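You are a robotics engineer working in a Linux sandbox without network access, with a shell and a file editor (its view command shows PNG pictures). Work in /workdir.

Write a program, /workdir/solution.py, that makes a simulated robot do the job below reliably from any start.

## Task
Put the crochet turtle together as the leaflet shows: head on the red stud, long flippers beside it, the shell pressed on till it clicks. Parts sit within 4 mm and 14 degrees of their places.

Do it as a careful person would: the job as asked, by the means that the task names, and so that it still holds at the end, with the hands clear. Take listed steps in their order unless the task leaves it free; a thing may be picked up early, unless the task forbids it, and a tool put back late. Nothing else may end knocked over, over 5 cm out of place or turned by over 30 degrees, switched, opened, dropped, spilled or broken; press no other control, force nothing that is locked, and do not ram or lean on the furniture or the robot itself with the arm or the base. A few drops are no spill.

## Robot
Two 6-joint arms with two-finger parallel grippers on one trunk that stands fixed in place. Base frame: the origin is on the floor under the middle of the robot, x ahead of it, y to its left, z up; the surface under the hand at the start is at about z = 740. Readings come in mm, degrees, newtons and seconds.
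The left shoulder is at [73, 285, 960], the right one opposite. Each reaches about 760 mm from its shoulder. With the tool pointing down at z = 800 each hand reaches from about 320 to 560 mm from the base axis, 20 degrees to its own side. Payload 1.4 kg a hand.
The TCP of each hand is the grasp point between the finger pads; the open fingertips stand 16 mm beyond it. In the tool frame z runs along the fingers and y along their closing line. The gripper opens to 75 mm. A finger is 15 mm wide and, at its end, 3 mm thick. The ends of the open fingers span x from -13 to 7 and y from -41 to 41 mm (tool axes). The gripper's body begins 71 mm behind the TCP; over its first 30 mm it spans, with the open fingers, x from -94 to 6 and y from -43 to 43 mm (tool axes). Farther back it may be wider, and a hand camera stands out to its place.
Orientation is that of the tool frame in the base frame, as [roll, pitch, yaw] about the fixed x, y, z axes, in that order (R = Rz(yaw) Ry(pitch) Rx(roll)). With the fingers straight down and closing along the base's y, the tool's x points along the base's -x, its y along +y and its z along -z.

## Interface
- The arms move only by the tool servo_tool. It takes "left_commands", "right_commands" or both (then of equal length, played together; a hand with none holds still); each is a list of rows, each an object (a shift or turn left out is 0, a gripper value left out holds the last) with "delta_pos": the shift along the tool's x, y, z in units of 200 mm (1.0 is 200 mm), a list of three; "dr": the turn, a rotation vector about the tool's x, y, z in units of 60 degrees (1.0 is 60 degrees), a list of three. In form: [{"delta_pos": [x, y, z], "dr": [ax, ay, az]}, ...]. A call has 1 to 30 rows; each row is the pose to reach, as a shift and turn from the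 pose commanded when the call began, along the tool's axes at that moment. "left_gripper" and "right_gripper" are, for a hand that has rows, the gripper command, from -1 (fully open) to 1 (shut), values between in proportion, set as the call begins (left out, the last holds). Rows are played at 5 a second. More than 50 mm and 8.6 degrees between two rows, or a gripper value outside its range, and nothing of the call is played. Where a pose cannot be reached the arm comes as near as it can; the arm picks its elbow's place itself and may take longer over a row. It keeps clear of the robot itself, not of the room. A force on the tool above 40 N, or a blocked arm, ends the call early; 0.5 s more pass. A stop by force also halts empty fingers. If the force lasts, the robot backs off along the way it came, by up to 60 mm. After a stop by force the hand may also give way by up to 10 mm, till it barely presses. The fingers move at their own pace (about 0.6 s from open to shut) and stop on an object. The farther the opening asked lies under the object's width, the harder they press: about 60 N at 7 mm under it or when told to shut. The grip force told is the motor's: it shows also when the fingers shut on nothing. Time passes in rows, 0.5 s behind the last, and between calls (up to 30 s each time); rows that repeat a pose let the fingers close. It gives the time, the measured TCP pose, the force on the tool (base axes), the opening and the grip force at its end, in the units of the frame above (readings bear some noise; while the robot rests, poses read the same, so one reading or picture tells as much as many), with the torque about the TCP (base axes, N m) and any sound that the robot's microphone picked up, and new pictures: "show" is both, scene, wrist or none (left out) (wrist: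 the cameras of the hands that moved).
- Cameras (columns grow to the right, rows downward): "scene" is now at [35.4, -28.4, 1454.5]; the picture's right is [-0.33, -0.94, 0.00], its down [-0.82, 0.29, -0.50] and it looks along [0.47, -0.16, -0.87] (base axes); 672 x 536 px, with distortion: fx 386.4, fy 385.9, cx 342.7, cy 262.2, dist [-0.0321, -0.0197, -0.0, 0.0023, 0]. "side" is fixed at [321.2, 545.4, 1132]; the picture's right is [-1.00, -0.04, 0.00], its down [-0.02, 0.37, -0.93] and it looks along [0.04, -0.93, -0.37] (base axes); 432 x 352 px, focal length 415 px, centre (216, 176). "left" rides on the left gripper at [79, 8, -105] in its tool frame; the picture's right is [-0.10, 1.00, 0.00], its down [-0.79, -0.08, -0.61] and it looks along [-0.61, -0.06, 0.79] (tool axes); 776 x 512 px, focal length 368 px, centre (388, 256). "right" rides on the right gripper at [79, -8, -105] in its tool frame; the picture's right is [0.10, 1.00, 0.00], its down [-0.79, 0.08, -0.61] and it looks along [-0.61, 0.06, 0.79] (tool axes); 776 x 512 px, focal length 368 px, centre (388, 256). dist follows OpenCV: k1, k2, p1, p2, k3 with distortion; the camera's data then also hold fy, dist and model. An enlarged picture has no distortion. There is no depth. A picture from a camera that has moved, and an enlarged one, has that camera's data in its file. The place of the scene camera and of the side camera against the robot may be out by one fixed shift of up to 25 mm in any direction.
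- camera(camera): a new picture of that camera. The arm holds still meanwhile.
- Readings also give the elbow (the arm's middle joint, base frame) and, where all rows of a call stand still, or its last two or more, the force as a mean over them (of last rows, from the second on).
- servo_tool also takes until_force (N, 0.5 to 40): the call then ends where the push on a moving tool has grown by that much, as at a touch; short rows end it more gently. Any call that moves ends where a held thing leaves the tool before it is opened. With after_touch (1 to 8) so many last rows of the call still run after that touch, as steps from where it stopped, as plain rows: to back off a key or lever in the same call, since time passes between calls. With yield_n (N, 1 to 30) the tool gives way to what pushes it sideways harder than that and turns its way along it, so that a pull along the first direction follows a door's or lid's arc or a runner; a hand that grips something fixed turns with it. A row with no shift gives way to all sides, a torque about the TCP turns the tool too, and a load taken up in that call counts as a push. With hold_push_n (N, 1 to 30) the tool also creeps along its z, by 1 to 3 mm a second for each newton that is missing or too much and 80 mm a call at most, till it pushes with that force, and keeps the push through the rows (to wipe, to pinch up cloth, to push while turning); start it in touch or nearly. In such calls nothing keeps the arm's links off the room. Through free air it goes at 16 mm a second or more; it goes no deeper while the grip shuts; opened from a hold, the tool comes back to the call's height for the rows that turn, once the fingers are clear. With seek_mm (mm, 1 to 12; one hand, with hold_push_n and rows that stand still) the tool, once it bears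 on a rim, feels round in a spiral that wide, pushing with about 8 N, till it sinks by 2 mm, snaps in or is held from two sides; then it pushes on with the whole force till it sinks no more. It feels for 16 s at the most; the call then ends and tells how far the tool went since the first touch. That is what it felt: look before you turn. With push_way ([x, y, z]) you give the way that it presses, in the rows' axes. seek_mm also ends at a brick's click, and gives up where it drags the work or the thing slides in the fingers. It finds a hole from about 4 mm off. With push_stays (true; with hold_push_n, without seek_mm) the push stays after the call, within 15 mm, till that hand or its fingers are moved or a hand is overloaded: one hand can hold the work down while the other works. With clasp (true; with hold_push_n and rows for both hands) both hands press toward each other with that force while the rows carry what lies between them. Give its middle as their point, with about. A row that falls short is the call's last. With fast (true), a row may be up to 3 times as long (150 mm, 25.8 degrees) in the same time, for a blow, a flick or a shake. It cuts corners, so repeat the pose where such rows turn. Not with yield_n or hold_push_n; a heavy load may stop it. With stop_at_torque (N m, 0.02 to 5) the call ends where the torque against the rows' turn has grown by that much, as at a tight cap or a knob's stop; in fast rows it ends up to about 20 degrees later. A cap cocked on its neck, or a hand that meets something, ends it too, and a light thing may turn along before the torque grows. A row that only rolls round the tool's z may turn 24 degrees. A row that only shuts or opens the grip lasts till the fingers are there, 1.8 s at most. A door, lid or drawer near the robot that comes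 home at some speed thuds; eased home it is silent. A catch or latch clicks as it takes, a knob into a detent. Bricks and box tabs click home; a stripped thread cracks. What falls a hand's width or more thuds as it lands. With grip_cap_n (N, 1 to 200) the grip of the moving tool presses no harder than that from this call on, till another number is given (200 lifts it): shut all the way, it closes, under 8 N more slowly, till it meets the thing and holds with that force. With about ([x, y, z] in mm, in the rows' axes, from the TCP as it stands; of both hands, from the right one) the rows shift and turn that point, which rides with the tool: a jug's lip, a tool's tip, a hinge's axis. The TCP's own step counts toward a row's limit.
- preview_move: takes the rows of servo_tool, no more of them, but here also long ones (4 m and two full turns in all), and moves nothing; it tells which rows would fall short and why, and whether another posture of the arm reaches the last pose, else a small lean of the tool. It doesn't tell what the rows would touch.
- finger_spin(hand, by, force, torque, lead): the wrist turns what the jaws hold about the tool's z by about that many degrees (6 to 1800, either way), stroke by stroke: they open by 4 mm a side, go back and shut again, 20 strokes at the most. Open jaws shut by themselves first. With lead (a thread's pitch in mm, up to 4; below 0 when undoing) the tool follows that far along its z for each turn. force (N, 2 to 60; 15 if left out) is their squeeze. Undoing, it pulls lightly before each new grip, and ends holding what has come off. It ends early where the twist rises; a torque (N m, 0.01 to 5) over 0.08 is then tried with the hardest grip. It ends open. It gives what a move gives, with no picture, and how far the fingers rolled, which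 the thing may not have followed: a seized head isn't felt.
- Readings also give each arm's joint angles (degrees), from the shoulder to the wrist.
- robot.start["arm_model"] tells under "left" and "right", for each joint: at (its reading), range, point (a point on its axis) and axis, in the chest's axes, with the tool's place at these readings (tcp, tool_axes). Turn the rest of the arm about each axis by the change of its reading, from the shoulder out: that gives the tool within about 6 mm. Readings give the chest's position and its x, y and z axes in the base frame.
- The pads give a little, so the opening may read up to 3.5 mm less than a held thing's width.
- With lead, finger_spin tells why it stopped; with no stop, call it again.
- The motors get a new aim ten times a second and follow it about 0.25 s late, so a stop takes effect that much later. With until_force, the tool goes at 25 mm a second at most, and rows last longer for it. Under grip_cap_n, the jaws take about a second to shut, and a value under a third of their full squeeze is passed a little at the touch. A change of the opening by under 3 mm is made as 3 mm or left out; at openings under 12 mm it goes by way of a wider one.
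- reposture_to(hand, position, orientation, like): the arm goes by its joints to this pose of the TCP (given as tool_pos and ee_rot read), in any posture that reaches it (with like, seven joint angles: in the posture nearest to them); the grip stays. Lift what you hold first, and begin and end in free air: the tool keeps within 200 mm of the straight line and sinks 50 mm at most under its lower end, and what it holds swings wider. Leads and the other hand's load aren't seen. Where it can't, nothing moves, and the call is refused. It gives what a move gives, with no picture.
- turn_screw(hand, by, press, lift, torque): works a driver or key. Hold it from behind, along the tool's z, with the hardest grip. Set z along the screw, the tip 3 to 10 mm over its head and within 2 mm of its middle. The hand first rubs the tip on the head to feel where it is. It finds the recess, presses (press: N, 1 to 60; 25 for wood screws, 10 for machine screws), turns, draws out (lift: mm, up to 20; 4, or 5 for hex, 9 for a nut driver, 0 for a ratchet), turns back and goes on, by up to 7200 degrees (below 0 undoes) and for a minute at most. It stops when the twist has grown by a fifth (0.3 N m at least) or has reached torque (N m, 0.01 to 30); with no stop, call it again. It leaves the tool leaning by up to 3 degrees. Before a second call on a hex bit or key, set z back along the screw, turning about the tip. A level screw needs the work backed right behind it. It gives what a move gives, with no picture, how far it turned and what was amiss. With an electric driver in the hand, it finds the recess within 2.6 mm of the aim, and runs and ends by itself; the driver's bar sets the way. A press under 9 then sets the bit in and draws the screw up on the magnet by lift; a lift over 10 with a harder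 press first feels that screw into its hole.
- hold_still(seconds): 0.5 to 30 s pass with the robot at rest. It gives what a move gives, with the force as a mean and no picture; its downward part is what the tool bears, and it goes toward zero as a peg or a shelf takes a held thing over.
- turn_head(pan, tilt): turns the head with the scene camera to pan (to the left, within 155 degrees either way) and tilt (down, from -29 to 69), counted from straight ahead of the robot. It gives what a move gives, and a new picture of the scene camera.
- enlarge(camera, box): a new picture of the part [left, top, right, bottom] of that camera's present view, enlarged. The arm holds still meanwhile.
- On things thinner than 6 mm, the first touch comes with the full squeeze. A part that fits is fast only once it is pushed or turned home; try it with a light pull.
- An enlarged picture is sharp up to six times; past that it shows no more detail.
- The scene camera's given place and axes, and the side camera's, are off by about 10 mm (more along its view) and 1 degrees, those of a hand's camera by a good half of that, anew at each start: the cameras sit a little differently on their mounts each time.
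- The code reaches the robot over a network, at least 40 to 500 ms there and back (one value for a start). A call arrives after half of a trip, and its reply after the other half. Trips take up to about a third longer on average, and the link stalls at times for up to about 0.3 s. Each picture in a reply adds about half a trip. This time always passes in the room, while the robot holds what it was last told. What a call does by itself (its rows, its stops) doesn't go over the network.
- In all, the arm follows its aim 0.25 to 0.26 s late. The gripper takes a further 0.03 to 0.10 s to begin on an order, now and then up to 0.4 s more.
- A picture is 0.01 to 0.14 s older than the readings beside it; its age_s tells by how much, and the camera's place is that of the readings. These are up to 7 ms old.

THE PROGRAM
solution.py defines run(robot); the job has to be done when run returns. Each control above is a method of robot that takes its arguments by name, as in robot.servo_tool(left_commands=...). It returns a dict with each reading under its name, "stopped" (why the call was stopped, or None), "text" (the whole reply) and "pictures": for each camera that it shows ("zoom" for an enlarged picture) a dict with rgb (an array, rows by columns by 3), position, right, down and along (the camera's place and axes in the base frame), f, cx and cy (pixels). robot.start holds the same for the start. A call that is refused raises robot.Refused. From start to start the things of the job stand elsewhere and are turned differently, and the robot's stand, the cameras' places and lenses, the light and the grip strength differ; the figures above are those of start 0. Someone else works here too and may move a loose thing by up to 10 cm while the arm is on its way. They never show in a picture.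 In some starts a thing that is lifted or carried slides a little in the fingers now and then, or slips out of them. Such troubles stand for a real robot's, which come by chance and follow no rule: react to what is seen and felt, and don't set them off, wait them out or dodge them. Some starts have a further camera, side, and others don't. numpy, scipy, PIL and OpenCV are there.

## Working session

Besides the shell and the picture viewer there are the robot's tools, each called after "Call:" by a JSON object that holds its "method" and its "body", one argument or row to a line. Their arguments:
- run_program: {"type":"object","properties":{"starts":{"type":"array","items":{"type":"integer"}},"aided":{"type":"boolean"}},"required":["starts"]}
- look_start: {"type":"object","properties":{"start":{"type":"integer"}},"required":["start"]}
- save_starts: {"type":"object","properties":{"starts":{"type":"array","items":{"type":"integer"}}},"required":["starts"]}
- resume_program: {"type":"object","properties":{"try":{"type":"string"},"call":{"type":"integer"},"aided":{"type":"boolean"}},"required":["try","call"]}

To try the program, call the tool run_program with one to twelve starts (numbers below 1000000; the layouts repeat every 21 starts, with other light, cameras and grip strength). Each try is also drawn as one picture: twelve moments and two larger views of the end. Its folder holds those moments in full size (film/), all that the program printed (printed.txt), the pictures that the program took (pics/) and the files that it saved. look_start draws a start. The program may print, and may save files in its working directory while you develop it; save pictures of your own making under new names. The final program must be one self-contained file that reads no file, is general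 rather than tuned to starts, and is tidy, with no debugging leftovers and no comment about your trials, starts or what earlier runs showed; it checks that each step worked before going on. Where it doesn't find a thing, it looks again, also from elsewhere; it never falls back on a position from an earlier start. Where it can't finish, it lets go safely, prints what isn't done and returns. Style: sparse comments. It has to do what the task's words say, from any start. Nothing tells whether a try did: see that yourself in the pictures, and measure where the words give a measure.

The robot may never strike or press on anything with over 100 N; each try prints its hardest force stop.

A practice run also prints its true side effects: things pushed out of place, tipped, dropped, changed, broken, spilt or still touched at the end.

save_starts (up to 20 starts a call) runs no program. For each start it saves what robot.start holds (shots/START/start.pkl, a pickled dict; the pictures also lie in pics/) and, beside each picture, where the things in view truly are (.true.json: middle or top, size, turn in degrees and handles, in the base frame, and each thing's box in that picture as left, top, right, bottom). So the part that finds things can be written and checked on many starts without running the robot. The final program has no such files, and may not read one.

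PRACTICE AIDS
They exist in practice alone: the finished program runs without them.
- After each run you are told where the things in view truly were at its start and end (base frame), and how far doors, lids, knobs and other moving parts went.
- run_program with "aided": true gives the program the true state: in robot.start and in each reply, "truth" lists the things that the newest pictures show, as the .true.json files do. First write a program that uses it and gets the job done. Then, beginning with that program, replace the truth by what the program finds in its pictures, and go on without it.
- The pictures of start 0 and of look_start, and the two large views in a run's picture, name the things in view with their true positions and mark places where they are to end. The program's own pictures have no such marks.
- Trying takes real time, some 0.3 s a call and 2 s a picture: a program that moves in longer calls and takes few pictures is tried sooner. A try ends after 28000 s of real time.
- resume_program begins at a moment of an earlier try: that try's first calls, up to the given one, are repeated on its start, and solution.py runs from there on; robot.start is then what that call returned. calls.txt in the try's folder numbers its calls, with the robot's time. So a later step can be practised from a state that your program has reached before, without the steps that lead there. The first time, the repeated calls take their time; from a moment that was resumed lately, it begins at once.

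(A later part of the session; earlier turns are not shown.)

Call:
{"method": "run_program", "body": {
  "starts": [66,60,51,54]
}}

```text
start 66: the program ran to its end; ended at 588 s after 423 calls; force stops 0; side effects: none; picture: runs/025_start66/film.png
truly, at the start (base frame, mm): turtle belly middle [421.0, -79.0, 757.0], turned -28.0 degrees; turtle head middle [262.0, -284.0, 758.0], turned 148.0 degrees; turtle tail middle [496.0, 88.0, 748.0], turned -152.0 degrees; long flipper middle [277.0, 176.0, 749.0], turned -143.0 degrees; short flipper middle [391.0, 72.0, 750.0], turned -84.0 degrees; long flipper middle [280.0, -176.0, 749.0], turned -132.0 degrees; short flipper middle [284.0, -37.0, 750.0], turned 25.0 degrees; turtle shell middle [481.0, -351.0, 770.0], turned 179.0 degrees; leaflet middle [678.0, -163.0, 873.0], turned -85.0 degrees; skein middle [365.0, 515.0, 753.0], turned -60.0 degrees
truly, at the end (base frame, mm): turtle belly middle [372.0, -41.0, 757.0], turned -16.0 degrees; turtle head middle [441.0, -61.0, 759.0], turned -16.0 degrees; turtle tail middle [307.0, -21.0, 748.0], turned 164.0 degrees; long flipper middle [436.0, 7.0, 749.0], turned 37.0 degrees; short flipper middle [316.0, -78.0, 750.0], turned -147.0 degrees; long flipper middle [400.0, -116.0, 749.0], turned -69.0 degrees; short flipper middle [345.0, 21.0, 750.0], turned 115.0 degrees; turtle shell middle [372.0, -41.0, 792.0], turned -141.0 degrees; skein middle [365.0, 515.0, 753.0], turned -60.0 degrees
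truly, parts that move: teal kit box right front ear turns from 90 (shut) to 0 (open) degrees: -0 at the start, -0 to -0 on the way, -0 at the end; teal kit box right side turns from 90 (shut) to 0 (open) degrees: 0 at the start, 0 to 0 on the way, 0 at the end
 [-0.7  0.2 41.8 -0.6  0.8 56.4]
[396]    load 0.62 [ 0.1  0.  -0.   0.1 -0.2 -0.2] 27.0
[396]   shell 0.79 belly [ 0.2  0.1  0.1  0.  -0.   0. ] rel [-0.1  1.2 40.9 -0.3  0.4 56.2]
[396]    step [ 0.5  0.9 40.9] [-0.6 -0.6 -2. ] [-0.6, 0.8, 0.5]
[398]    load 0.64 [-0.   0.   0.  -0.   0.1 -0.1] 27.0
[398]   shell 0.77 belly [-0.   0.2  0.   0.  -0.   0. ] rel [-0.2  0.8 40.5 -0.4  0.6 56.1]
[398]    step [ 0.2  0.6 40.5] [-0.9 -1.4 -2.2] [-0.3, 0.1, -0.6]
[400]    load 0.68 [-0.1 -0.   0.1 -0.   0.2  0. ] 27.0
[400]   shell 0.76 belly [ 0.   0.1 -0.2 -0.   0.   0. ] rel [-0.8 -1.2 37.4 -0.7  0.9 56.1]
[400]    step [-0.9 -1.2 37.4] [-0.3 -0.6 -1.6] [0.2, 0.7, 0.9]
[402]    load 0.65 [ 0.  0. -0.  0. -0.  0.] 27.0
[402]   shell 0.76 belly [-0.   0.  -0.  -0.1 -0.1 -0. ] rel [-0.7 -1.  37.2 -0.7  0.9 56.2]
[402]    step [-0.7 -1.  37.2] [ 0.5  0.3 -1.9] [-1.6, -1.3, 0.5]
[404]    load 0.63 [ 0.3  0.  -0.   0.1 -0.8 -0.1] 27.0
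[404]   shell 0.77 belly [-0.6 -0.1  0.2 -0.   0.1  0.1] rel [ 0.8  1.1 36.6 -0.1  0.2 56.1]
[404]    step [ 1.3  0.6 36.6] [ 0.1  0.1 -2. ] [-1.1, -0.8, -0.4]
[406]    load 0.63 [-0. -0. -0. -0.  0. -0.] 27.0
[406]   shell 0.76 belly [-0.1  0.3  0.1  0.1 -0.   0. ] rel [ 0.7  1.  36.3 -0.2  0.1 56. ]
[406]    step [ 1.2  0.5 36.3] [-1.  -0.7 -2.3] [0.9, 0.1, -0.3]
[408]    load 0.68 [-0.3 -0.   0.1 -0.   0.7  0. ] 27.0
[408]   shell 0.76 belly [ 0.3  0.1 -0.1 -0.1 -0.   0. ] rel [-0.7 -1.1 34.3 -0.7  1.  56.1]
[408]    step [-0.8 -1.1 34.3] [-1.1 -0.3 -0.6] [-0.3, 0.3, 0.6]
[410]    load 0.61 [ 0.1  0.  -0.  -0.  -0.2  0. ] 27.0
[410]   shell 0.74 belly [-0.4  0.  -0.1  0.   0.1 -0. ] rel [ 0.4  0.3 33.8 -0.4  0.5 56.1]
[410]    step [ 0.6  0.  33.8] [-1.  -0.1 -2.8] [1.1, -0.7, 0.2]
[412]    load 0.66 [-0.1 -0.  -0.  -0.   0.2 -0.1] 27.0
[412]   shell 0.75 belly [-0.2  0.3 -0.  -0.   0.   0.1] rel [ 0.  -0.1 31.5 -0.5  0.6 56. ]
[412]    step [ 0.2 -0.4 31.5] [-1.1 -0.2 -3.3] [0.2, -0.7, 0.7]
[414]    load 0.67 [ 0.   0.   0.  -0.   0.  -0.1] 27.0
[414]   shell 0.75 belly [-0.4  0.3 -0.   0.  -0.   0. ] rel [ 0.2  0.  28.8 -0.5  0.6 55.9]
[414]    step [ 0.3 -0.2 28.8] [-1.1 -0.3 -3.4] [0.3, -0.3, 0.2]
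[415]   press [ 0.4 -0.4 24.1] [0.4, -0.2, 1.0] False
[416]   press [ 0.7 -0.4 23.3] [0.6, 0.9, 3.4] False
[417]   press [ 1.1 -1.2 22.6] [2.6, 1.4, 7.4] False
[418] HEARD snap
[418]   press [ 0.2 -0.3 21.6] [2.5, 1.5, 7.5] True
[422]  closed 0.70 0.71 [-0.1 -0.4 23.  -0.5  1.  51. ]
[422]  travel right 1 0 31
The turtle is finished.

start 60: the program ran to its end; ended at 632 s after 387 calls; force stops 0; side effects: none; picture: runs/025_start60/film.png
truly, at the start (base frame, mm): turtle belly middle [324.0, -238.0, 757.0], turned -10.0 degrees; turtle head middle [336.0, -372.0, 758.0], turned 35.0 degrees; turtle tail middle [424.0, -108.0, 748.0], turned -81.0 degrees; long flipper middle [376.0, 8.0, 749.0], turned -86.0 degrees; short flipper middle [570.0, 37.0, 750.0], turned 27.0 degrees; long flipper middle [535.0, -300.0, 749.0], turned 75.0 degrees; short flipper middle [510.0, -123.0, 750.0], turned 148.0 degrees; turtle shell middle [491.0, -431.0, 770.0], turned 177.0 degrees; leaflet middle [741.0, -287.0, 873.0], turned -91.0 degrees
truly, at the end (base frame, mm): turtle belly middle [383.0, -127.0, 757.0], turned -41.0 degrees; turtle head middle [437.0, -174.0, 759.0], turned -41.0 degrees; turtle tail middle [331.0, -82.0, 748.0], turned 139.0 degrees; long flipper middle [376.0, -207.0, 749.0], turned -95.0 degrees; short flipper middle [316.0, -138.0, 750.0], turned -171.0 degrees; long flipper middle [461.0, -109.0, 749.0], turned 14.0 degrees; short flipper middle [384.0, -60.0, 750.0], turned 90.0 degrees; turtle shell middle [383.0, -127.0, 792.0], turned -133.0 degrees; skein middle [415.0, 415.0, 753.0], turned -60.0 degrees; skein middle [495.0, 415.0, 753.0], turned -20.0 degrees
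truly, parts that move: teal kit box right front ear turns from 90 (shut) to 0 (open) degrees: -0 at the start, -0 to -0 on the way, -0 at the end; teal kit box right side turns from 90 (shut) to 0 (open) degrees: 0 at the start, 0 to 0 on the way, 0 at the end; teal kit box right back ear turns from 90 (shut) to 0 (open) degrees: 0 at the start, 0 to 0 on the way, 0 at the end
ong', 54) 0.66 0.69 [-0.6 -0.7  0.7 -0.5  0.1  0.4]
[352]  inspect ('long', -54) 0.66 0.87 [-0.1  0.5 -1.6 -1.  -0.3 -0.2]
[352]  inspect ('short', 130) 0.66 0.81 [ 0.8 -0.1 -1.1  1.  -0.8  0.4]
[352]  inspect ('short', -130) 0.66 0.52 [-0.1  0.4 -1.1  0.2  1.3 -0.8]
[352]  inspect ('tail', 180) 0.66 0.80 [ 0.6  0.1 -0.9  0.2  0.5 -0.4]
[352]  travel right 1 0 16
[354]  sight right shell 0.6 [ 2.2 -0.6 -1.2 -0.1  1.  -5.7] z -1.2 tilt 1.0
[354]  register right 2 [-2.1  0.6] [ 3.4 -2.4] [-0.1  0.5  0.4  0.5 -2.6  0.8]
[356]  sight right shell 0.65 [ 0.2  0.3 -0.1  0.   0.1  0.3] z -1.1 tilt 1.1
[358]  at grasp [ 0.9  0.2 -0.2 -0.1  0.   0.2] [-1.0, -0.5, -0.4]
[359]  gripped 26.2 [ 0.1  0.6  0.1 -0.1 -0.1  0.2]
[361]    load 0.66 [ 0.1  0.7  0.1 -0.  -0.3  0.2] 26.2
[361]  travel right 5 0 33
[364]    load 0.65 [ 0.4  0.  -0.1  0.1 -0.6 -0.2] 26.2
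[364]   shell 0.78 belly [ 0.5 -0.2  0.6  0.   0.  -0. ] rel [-1.8 -0.2 54.3 -0.1  0.  89.5]
[368]    load 0.67 [-0.   0.1 -0.   0.   0.1  0. ] 26.2
[368]   shell 0.76 belly [ 0.6 -0.  -0.1  0.  -0.   0. ] rel [-0.9 -0.  42.8  0.2 -0.8 90. ]
[370]    load 0.66 [-0.   0.  -0.   0.  -0.   0.1] 26.2
[370]   shell 0.82 belly [-0.3  0.  -0.4  0.  -0.  -0. ] rel [-0.6  0.8 40.7  0.2 -0.9 90.1]
[370]    step [ 0.2  0.6 40.7] [ 0.  -0.8 -0.3] [1.4, 0.2, 1.2]
[372]    load 0.65 [-0.   0.   0.  -0.  -0.   0.1] 26.2
[372]   shell 0.79 belly [ 0.5 -0.5  0.2 -0.  -0.  -0. ] rel [-0.7  0.3 37.9  0.3 -0.9 90.3]
[372]    step [-0.2  0.4 37.9] [ 0.1 -0.5 -0.5] [-0.1, 0.6, 0.6]
[374]    load 0.65 [ 0.  0.  0.  0. -0.  0.] 26.2
[374]   shell 0.81 belly [ 0.3 -0.2 -0.  -0.   0.  -0.1] rel [-0.5  0.4 34.7  0.2 -0.7 90.4]
[374]    step [ 0.   0.4 34.7] [-0.2 -0.7 -0.1] [-0.7, 0.0, 0.5]
[376]    load 0.65 [-0.   0.   0.  -0.   0.1 -0.1] 26.2
[376]   shell 0.80 belly [ 0.1  0.1  0.1 -0.  -0.1 -0. ] rel [-0.1  0.7 32.7  0.2 -0.8 90.3]
[376]    step [ 0.4  0.4 32.7] [-0.7 -1.1 -0.9] [0.1, 1.2, 1.6]
[378]    load 0.6 [-0.   0.   0.  -0.   0.1 -0. ] 26.2
[378]   shell 0.79 belly [-1.1  0.6  0.6  0.1  0.   0.2] rel [ 0.2 -0.5 28.7 -0.1 -0.8 90.3]
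[378]    step [-0.1 -0.7 28.7] [-0.2 -1.7 -0.3] [-3.4, -1.9, 0.9]
[379]   press [ 0.1 -1.4 23.9] [-0.8, -0.6, 0.6] False
[380]   press [ 0.2 -0.6 22.7] [1.2, 0.7, 2.9] False
[381]   press [-0.1 -1.1 21.6] [2.4, 1.7, 6.3] False
[382] HEARD snap
[382]   press [ 0.5 -0.5 20.8] [2.7, 0.9, 8.2] True
[386]  closed 0.59 0.79 [-0.1 -0.8 22.8 -0.2  0.6 96. ]
[386]  travel right 1 0 32
The turtle is finished.

start 51: the program ran to its end; ended at 778 s after 460 calls; force stops 0; side effects: none; picture: runs/025_start51/film.png
truly, at the start (base frame, mm): turtle belly middle [501.0, -103.0, 757.0], turned -123.0 degrees; turtle head middle [322.0, -242.0, 758.0], turned -91.0 degrees; turtle tail middle [403.0, -252.0, 748.0], turned 174.0 degrees; long flipper middle [400.0, 49.0, 749.0], turned 169.0 degrees; short flipper middle [537.0, 45.0, 750.0], turned 88.0 degrees; long flipper middle [356.0, -358.0, 749.0], turned 77.0 degrees; short flipper middle [316.0, -63.0, 750.0], turned 0.0 degrees; turtle shell middle [533.0, -343.0, 770.0], turned -101.0 degrees
truly, at the end (base frame, mm): turtle belly middle [376.0, 57.0, 757.0], turned 87.0 degrees; turtle head middle [381.0, 128.0, 759.0], turned 86.0 degrees; turtle tail middle [373.0, -11.0, 748.0], turned -93.0 degrees; long flipper middle [444.0, 100.0, 749.0], turned 32.0 degrees; short flipper middle [426.0, 11.0, 750.0], turned -42.0 degrees; long flipper middle [315.0, 108.0, 749.0], turned 140.0 degrees; short flipper middle [323.0, 17.0, 750.0], turned -144.0 degrees; turtle shell middle [376.0, 57.0, 792.0], turned 168.0 degrees; skein middle [415.0, 465.0, 753.0], turned -60.0 degrees; skein middle [495.0, 465.0, 753.0], turned -20.0 degrees
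truly, parts that move: teal kit box right front ear turns from 90 (shut) to 0 (open) degrees: -0 at the start, -0 to -0 on the way, -0 at the end; teal kit box right side turns from 90 (shut) to 0 (open) degrees: 0 at the start, 0 to 0 on the way, 0 at the end; teal kit box right back ear turns from 90 (shut) to 0 (open) degrees: 0 at the start, 0 to 0 on the way, 0 at the end; teal kit box right lid wing turns from 90 (shut) to 0 (open) degrees: 0 at the start, 0 to 0 on the way, 0 at the end
right 1 0 13
[419]  sight right shell 0.59 [-4.1 -5.3  0.7 -1.  -0.  -6. ] z 0.7 tilt 1.0
[419]  register right 7 [4.1 5.3] [ 3.5 -2.5] [0.3 0.1 1.1 1.1 2.5 3.7]
[421]  sight right shell 0.65 [-1.3 -0.4 -0.8 -0.1  0.2  0.9] z -0.2 tilt 1.1
[426]  at grasp [ 0.3 -0.2 -0.2  0.7 -0.5 -0.1] [-1.8, -1.3, -0.3]
[427]  gripped 26.4 [ 0.3 -0.3 -0.4  0.7 -0.5 -0.1]
[429]    load 0.58 [ 0.5  0.3  0.3  0.3 -0.4 -0.1] 26.4
[429]  travel right 1 0 16
[433]    load 0.67 [ 0.2  0.2 -0.1  0.3 -0.4  0.1] 26.4
[433]   shell 0.80 belly [ 0.7 -0.2  0.4  0.  -0.1  0. ] rel [  -1.8   -0.6   55.3   -1.3    0.1 -176.2]
[437]    load 0.67 [ 0.  -0.  -0.  -0.1 -0.  -0.1] 26.4
[437]   shell 0.81 belly [-0.1  0.2 -0.1 -0.  -0.  -0.1] rel [   0.3   -0.3   42.3   -0.8   -0.5 -176.7]
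[439]    load 0.65 [ 0.  -0.   0.   0.   0.  -0.2] 26.4
[439]   shell 0.80 belly [ 0.   0.3  0.  -0.   0.1  0. ] rel [  -0.5    0.6   39.5   -0.8   -0.2 -176.9]
[439]    step [-0.6 -0.6 39.5] [0.7 0.4 0. ] [1.6, 1.4, 0.3]
[441]    load 0.64 [ 0.  0.  0.  0. -0. -0.] 26.4
[441]   shell 0.76 belly [-0.2 -0.2 -0.3 -0.   0.1 -0. ] rel [   0.3   -0.2   38.6   -0.5   -0.5 -177. ]
[441]    step [ 0.2  0.2 38.6] [ 0.5  0.5 -1.6] [1.4, 1.1, 0.6]
[443]    load 0.65 [-0.  -0.   0.  -0.1  0.   0.1] 26.4
[443]   shell 0.79 belly [ 0.4  0.5  0.2 -0.  -0.   0. ] rel [   0.2    0.6   35.5   -0.5   -0.3 -176.9]
[443]    step [-0.6  0.2 35.5] [ 1.5 -0.1 -1.5] [1.9, 0.5, -1.2]
[445]    load 0.64 [ 0.   0.   0.   0.1 -0.  -0.3] 26.4
[445]   shell 0.76 belly [-0.4 -0.6 -0.2 -0.  -0.   0. ] rel [   1.    -0.1   35.4   -0.4   -0.6 -177.2]
[445]    step [ 0.1  0.9 35.4] [ 0.9 -0.5 -4. ] [-1.1, -1.8, -0.4]
[447]    load 0.64 [ 0.  -0.  -0.   0.  -0.  -0.1] 26.4
[447]   shell 0.79 belly [-0.6 -0.4  0.1  0.   0.  -0.1] rel [   0.6    0.2   32.4   -0.4   -0.7 -177.3]
[447]    step [-0.1  0.5 32.4] [ 0.6 -0.5 -4. ] [1.8, 0.5, 0.0]
[449]    load 0.63 [-0. -0.  0. -0.  0. -0.] 26.4
[449]   shell 0.77 belly [ 0.1  0.1 -0.2  0.  -0.   0. ] rel [   0.3    0.4   29.2   -0.4   -0.7 -177.3]
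[449]    step [-0.4  0.3 29.2] [ 1.1 -0.9 -3.4] [0.0, -0.2, 0.7]
[450]   press [ 0.1  0.1 26.1] [-1.1, -0.9, 0.3] False
[451]   press [ 0.1  0.3 23.7] [1.2, 0.9, 1.7] False
[452]   press [-0.   0.5 23.3] [2.5, 3.1, 4.1] False
[453]   press [-0.2  0.6 22.3] [0.5, 0.4, 5.8] False
[454] HEARD snap
[454]   press [-0.6  0.6 21.9] [3.5, 3.3, 7.7] True
[458]  closed 0.61 0.64 [ -0.4   1.2  23.3  -0.7  -0.7 177.5]
[458]  travel right 1 0 32
The turtle is finished.

start 54: the program ran to its end; ended at 685 s after 377 calls; force stops 0; side effects: none; picture: runs/025_start54/film.png
truly, at the start (base frame, mm): turtle belly middle [412.0, -49.0, 757.0], turned -71.0 degrees; turtle head middle [249.0, -235.0, 758.0], turned 37.0 degrees; turtle tail middle [463.0, 189.0, 748.0], turned -8.0 degrees; long flipper middle [379.0, 231.0, 749.0], turned -83.0 degrees; short flipper middle [492.0, 95.0, 750.0], turned 142.0 degrees; long flipper middle [351.0, -262.0, 749.0], turned -73.0 degrees; short flipper middle [275.0, 66.0, 750.0], turned 172.0 degrees; turtle shell middle [481.0, -290.0, 770.0], turned 106.0 degrees; leaflet middle [689.0, -80.0, 873.0], turned -90.0 degrees; leaflet middle [689.0, 380.0, 873.0], turned -90.0 degrees; skein middle [365.0, 565.0, 753.0], turned -60.0 degrees; skein middle [445.0, 565.0, 753.0], turned -20.0 degrees
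truly, at the end (base frame, mm): turtle belly middle [384.0, -26.0, 757.0], turned -81.0 degrees; turtle head middle [396.0, -97.0, 759.0], turned -80.0 degrees; turtle tail middle [373.0, 41.0, 748.0], turned 99.0 degrees; long flipper middle [328.0, -83.0, 749.0], turned -134.0 degrees; short flipper middle [326.0, 7.0, 750.0], turned 150.0 degrees; long flipper middle [456.0, -61.0, 749.0], turned -25.0 degrees; short flipper middle [428.0, 24.0, 750.0], turned 48.0 degrees; turtle shell middle [384.0, -26.0, 792.0], turned 146.0 degrees
truly, parts that move: teal kit box right side turns from 90 (shut) to 0 (open) degrees: 0 at the start, 0 to 0 on the way, 0 at the end; teal kit box right front ear turns from 90 (shut) to 0 (open) degrees: -0 at the start, -0 to -0 on the way, -0 at the end
1]
[341]  inspect ('long', -54) 0.64 0.96 [ 0.1 -0.1 -0.7 -0.1  0.4  0.2]
[341]  inspect ('short', 130) 0.64 0.80 [ 0.6 -0.4 -0.8 -0.1 -0.9 -0.5]
[341]  inspect ('short', -130) 0.64 0.68 [ 0.   0.3 -1.6  0.1 -1.2  0.6]
[341]  inspect ('tail', 180) 0.64 0.78 [ 0.7  0.  -0.8  0.2 -0.3 -0.6]
[341]  travel right 1 0 24
[343]  sight right shell 0.57 [ 1.3 -3.4 -0.4 -0.4  0.8 -6.8] z -0.4 tilt 0.9
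[343]  register right 4 [-1.3  3.4] [ 2.6 -0.6] [-0.   0.2  0.8  0.1 -1.7  0.3]
[345]  sight right shell 0.66 [-0.1 -0.6 -0.7  0.1  0.1 -0.2] z -1.0 tilt 0.9
[349]  at grasp [ 0.2 -0.3  0.5 -0.   0.1 -0.1] [-2.0, 0.4, 0.5]
[350]  gripped 26.2 [-0.   0.   0.6 -0.   0.1 -0.2]
[352]    load 0.63 [-0.6  0.1 -0.2 -0.  -0.1  0. ] 26.2
[352]  travel right 5 0 23
[355]    load 0.63 [ 0.1  0.   0.  -0.  -0.1  0.1] 26.2
[355]   shell 0.68 belly [-0.9  0.1  0.2  0.1 -0.   0.2] rel [  1.    1.5  57.7  -0.2  -0.2 119.6]
[358]    load 0.64 [-0.   0.   0.   0.   0.   0.2] 26.2
[358]   shell 0.69 belly [-0.2 -0.4 -0.1  0.  -0.1 -0.1] rel [ -0.2   0.   43.7   0.2  -0.2 120.1]
[360]    load 0.61 [ 0.   0.  -0.  -0.   0.   0.1] 26.2
[360]   shell 0.72 belly [ 0.  -0.   0.1 -0.  -0.   0.1] rel [ -0.6   0.5  40.9   0.2  -0.2 120.2]
[360]    step [ 0.4  0.5 40.9] [-0.4 -0.5 -0.1] [0.5, -0.1, -0.3]
[362]    load 0.6 [-0. -0.  0.  0. -0.  0.] 26.2
[362]   shell 0.73 belly [ 0.2  0.2  0.  -0.   0.1 -0.1] rel [ -0.1  -0.4  37.8   0.1  -0.2 120.3]
[362]    step [-0.4 -0.1 37.8] [-0.3 -0.4  0.2] [0.1, 0.4, 0.5]
[364]    load 0.62 [ 0.  -0.  -0.  -0.   0.   0.1] 26.2
[364]   shell 0.69 belly [ 0.3 -0.  -0.1  0.   0.  -0. ] rel [ -0.2  -0.4  34.9   0.   -0.2 120.3]
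[364]    step [-0.4 -0.  34.9] [ 0.1 -0.   0.4] [0.1, -0.3, 0.6]
[366]    load 0.61 [-0.   0.   0.  -0.   0.   0.1] 26.2
[366]   shell 0.66 belly [ 0.2 -0.2 -0.1 -0.   0.   0. ] rel [ -0.5  -0.1  32.   -0.1  -0.2 120.5]
[366]    step [-0.2  0.3 32. ] [ 0.4 -0.2  0.7] [0.6, 0.4, -0.7]
[368]    load 0.63 [-0.  -0.  -0.   0.   0.1  0.2] 26.2
[368]   shell 0.66 belly [ 0.1  0.5  0.1  0.  -0.  -0.1] rel [ -0.4  -0.   30.3  -0.   -0.2 120.7]
[368]    step [-0.1  0.3 30.3] [ 0.  -0.4 -0.5] [-0.7, -0.1, 0.7]
[369]   press [-0.2  0.1 26.2] [0.6, -0.6, -0.1] False
[370]   press [-0.4 -0.1 23.6] [1.4, 0.6, 2.5] False
[371]   press [-0.3 -0.  22.9] [1.7, 1.5, 4.3] False
[372] HEARD snap
[372]   press [-0.1 -0.1 22.3] [2.5, 2.6, 5.4] True
[376]  closed 0.63 0.71 [  0.3  -0.6  23.2  -0.    0.4 125.3]
[376]  travel right 1 0 32
The turtle is finished.
```

```bash
cd /workdir && for d in runs/025_*; do echo == $d; grep -E 'Trouble|anchor|oriented|stretched|SHORT|MISSED|MOVE|SLID|LOOK' $d/printed.txt; done
```

```text
== runs/025_start51
[12] oriented [ 1.  -1.5  0. ] -2.1
[12] anchor [ 4.8  0.6 17.5] right [0. 0. 0.] [-0.1  0.4  0.4  1.2  2.5  1.5]
[19] oriented [2.1 2.5 0. ] 1.8
[19] anchor [ 4.8  0.6 17.5] left [-27.1   0.1   0. ] [ 0.1  0.5 -0.4 -4.8  0.7 -1.5]
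[21] MOVE right long (180, 0, 0) [ 372. -131.] -60 None
[44] MOVE right belly (40, 0, 0) [374.  60.] 88 None
[66] MOVE right head (180, 15, 0) [272. 194.] 0 None
[89] MOVE left head (0, 0, 0) [369.2  55.8] 88 ('head', 0)
[130] MOVE right long (0, 0, 0) [369.1  56. ] 87 ('long', 54)
[169] MOVE right long (0, -30, 0) [297. 194.] 60 None
Trouble: the long flipper isn't where it was seen
[177] MOVE right long (180, 0, 12) [322. 194.] 150 None
[202] MOVE left long (180, 0, 0) [322. 194.] 60 None
[223] MOVE left long (0, 0, 0) [369.1  56. ] 88 ('long', -54)
[260] MOVE left short (0, 0, 0) [369.1  55.8] 87 ('short', 130)
[294] MOVE left short (0, 15, 0) [ 297. -131.] 60 None
[321] MOVE right short (0, 0, 0) [369.1  55.8] 87 ('short', -130)
[356] MOVE right tail (180, 0, 0) [272. -54.] -90 None
[376] MOVE left tail (0, 0, 0) [369.2  55.7] 87 ('tail', 180)
[411] MOVE right shell (60, 0, 0) [369.2  56. ] -90 shell
== runs/025_start54
[12] oriented [ 0.2 -0.2  0. ] -0.4
[12] anchor [-10.5  20.    3.8] right [0. 0. 0.] [-0.   0.5  0.3  0.3 -1.5  0.3]
[19] oriented [1.9 2.  0. ] 4.7
[19] anchor [-10.5  20.    3.8] left [-20.5  10.9   0. ] [ 0.2  0.4 -0.2 -3.3 -0.1 -3.7]
[21] MOVE right belly (20, 0, 0) [376. -20.] -80 None
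[42] MOVE right head (0, 0, 0) [378.2 -20. ] -80 ('head', 0)
[74] MOVE right long (0, 0, 0) [378.2 -20. ] -80 ('long', 54)
[111] MOVE left long (0, 0, 0) [377.9 -20.1] -80 ('long', -54)
[149] MOVE left short (180, 0, 0) [276.  85.] 60 None
[169] MOVE left short (0, 0, 0) [377.9 -20.1] -80 ('short', 130)
[208] MOVE left short (180, -15, 0) [251.  60.] 60 None
[229] MOVE right short (0, 0, 0) [378.  -20.1] -86 ('short', -130)
[276] MOVE left tail (0, 0, 0) [251.  85.] 30 None
[296] MOVE right tail (0, 0, 0) [377.9 -20.1] -80 ('tail', 180)
[337] MOVE right shell (0, 0, 0) [377.9 -20.1] 40 shell
== runs/025_start60
[12] oriented [ 0.1 -0.4  0. ] -1.1
[12] anchor [ 16.5   7.7 -13. ] right [0. 0. 0.] [-0.1  0.4  0.4  0.2 -2.1  0.9]
[19] oriented [-5.4 -3.8  0. ] -3.5
[19] anchor [ 16.5   7.7 -13. ] left [-12.8   6.5   0. ] [-0.1  0.7 -0.  -2.7  0.9  2.7]
[21] MOVE right tail (0, 0, 0) [299.  10.] 90 None
[44] MOVE right belly (0, 0, 0) [ 376. -120.] -40 None
[63] MOVE right head (0, 0, 0) [ 378.3 -120.6] -40 ('head', 0)
[97] MOVE right short (180, 0, 0) [ 524. -140.] -90 None
[117] MOVE right long (0, 0, 0) [ 378.3 -120.6] -40 ('long', 54)
[153] MOVE right long (180, 0, 0) [449.  10.] 150 None
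[174] MOVE right long (0, 0, 0) [ 378.2 -120.5] -40 ('long', -54)
[216] MOVE right short (0, 0, 0) [ 378.2 -120.5] -40 ('short', 130)
[250] MOVE left short (0, -30, -12) [449.  35.] 60 None
[271] MOVE left short (0, 0, 0) [ 378.2 -120.5] -40 ('short', -130)
[311] MOVE right tail (0, 0, 0) [ 378.2 -120.5] -40 ('tail', 180)
[348] MOVE right shell (340, 0, 0) [ 378.1 -120.4] 50 shell
== runs/025_start66
[15] oriented [0.9 1.  0. ] 4.4
[15] anchor [-18.3 -36.1  15. ] right [0. 0. 0.] [ 0.2  0.5  0.1 -1.3  0.6 -3.5]
[22] oriented [4.8 3.3 0. ] 6.1
[22] anchor [-18.3 -36.1  15. ] left [-4.9  2.6  0. ] [ 0.3  0.6  0.1 -1.8 -1.  -4.8]
[24] MOVE left short (0, 0, 0) [234.  33.] 60 None
[45] MOVE right belly (0, 0, 0) [372. -40.] -16 None
[69] MOVE right head (180, 0, 0) [ 309. -267.] -90 None
[88] MOVE right head (0, 0, 0) [374.5 -41.6] -16 ('head', 0)
[123] MOVE left long (180, 0, 0) [334. 133.] 60 None
[143] MOVE left long (0, 0, 0) [374.4 -41.7] -16 ('long', 54)
[177] MOVE right long (180, 0, 0) [ 309. -167.] -90 None
[196] MOVE right long (0, 0, 0) [374.4 -41.7] -16 ('long', -54)
[229] MOVE right short (0, 0, 0) [374.3 -41.7] -16 ('short', 130)
[272] MOVE left short (0, 0, 0) [374.2 -41.8] -16 ('short', -130)
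[306] MOVE left tail (180, 0, 0) [384.  83.] 150 None
[326] MOVE right tail (0, 0, 0) [374.2 -41.8] -16 ('tail', 180)
[365] MOVE right shell (0, 0, 0) [374.3 -41.7] 40 shell
```

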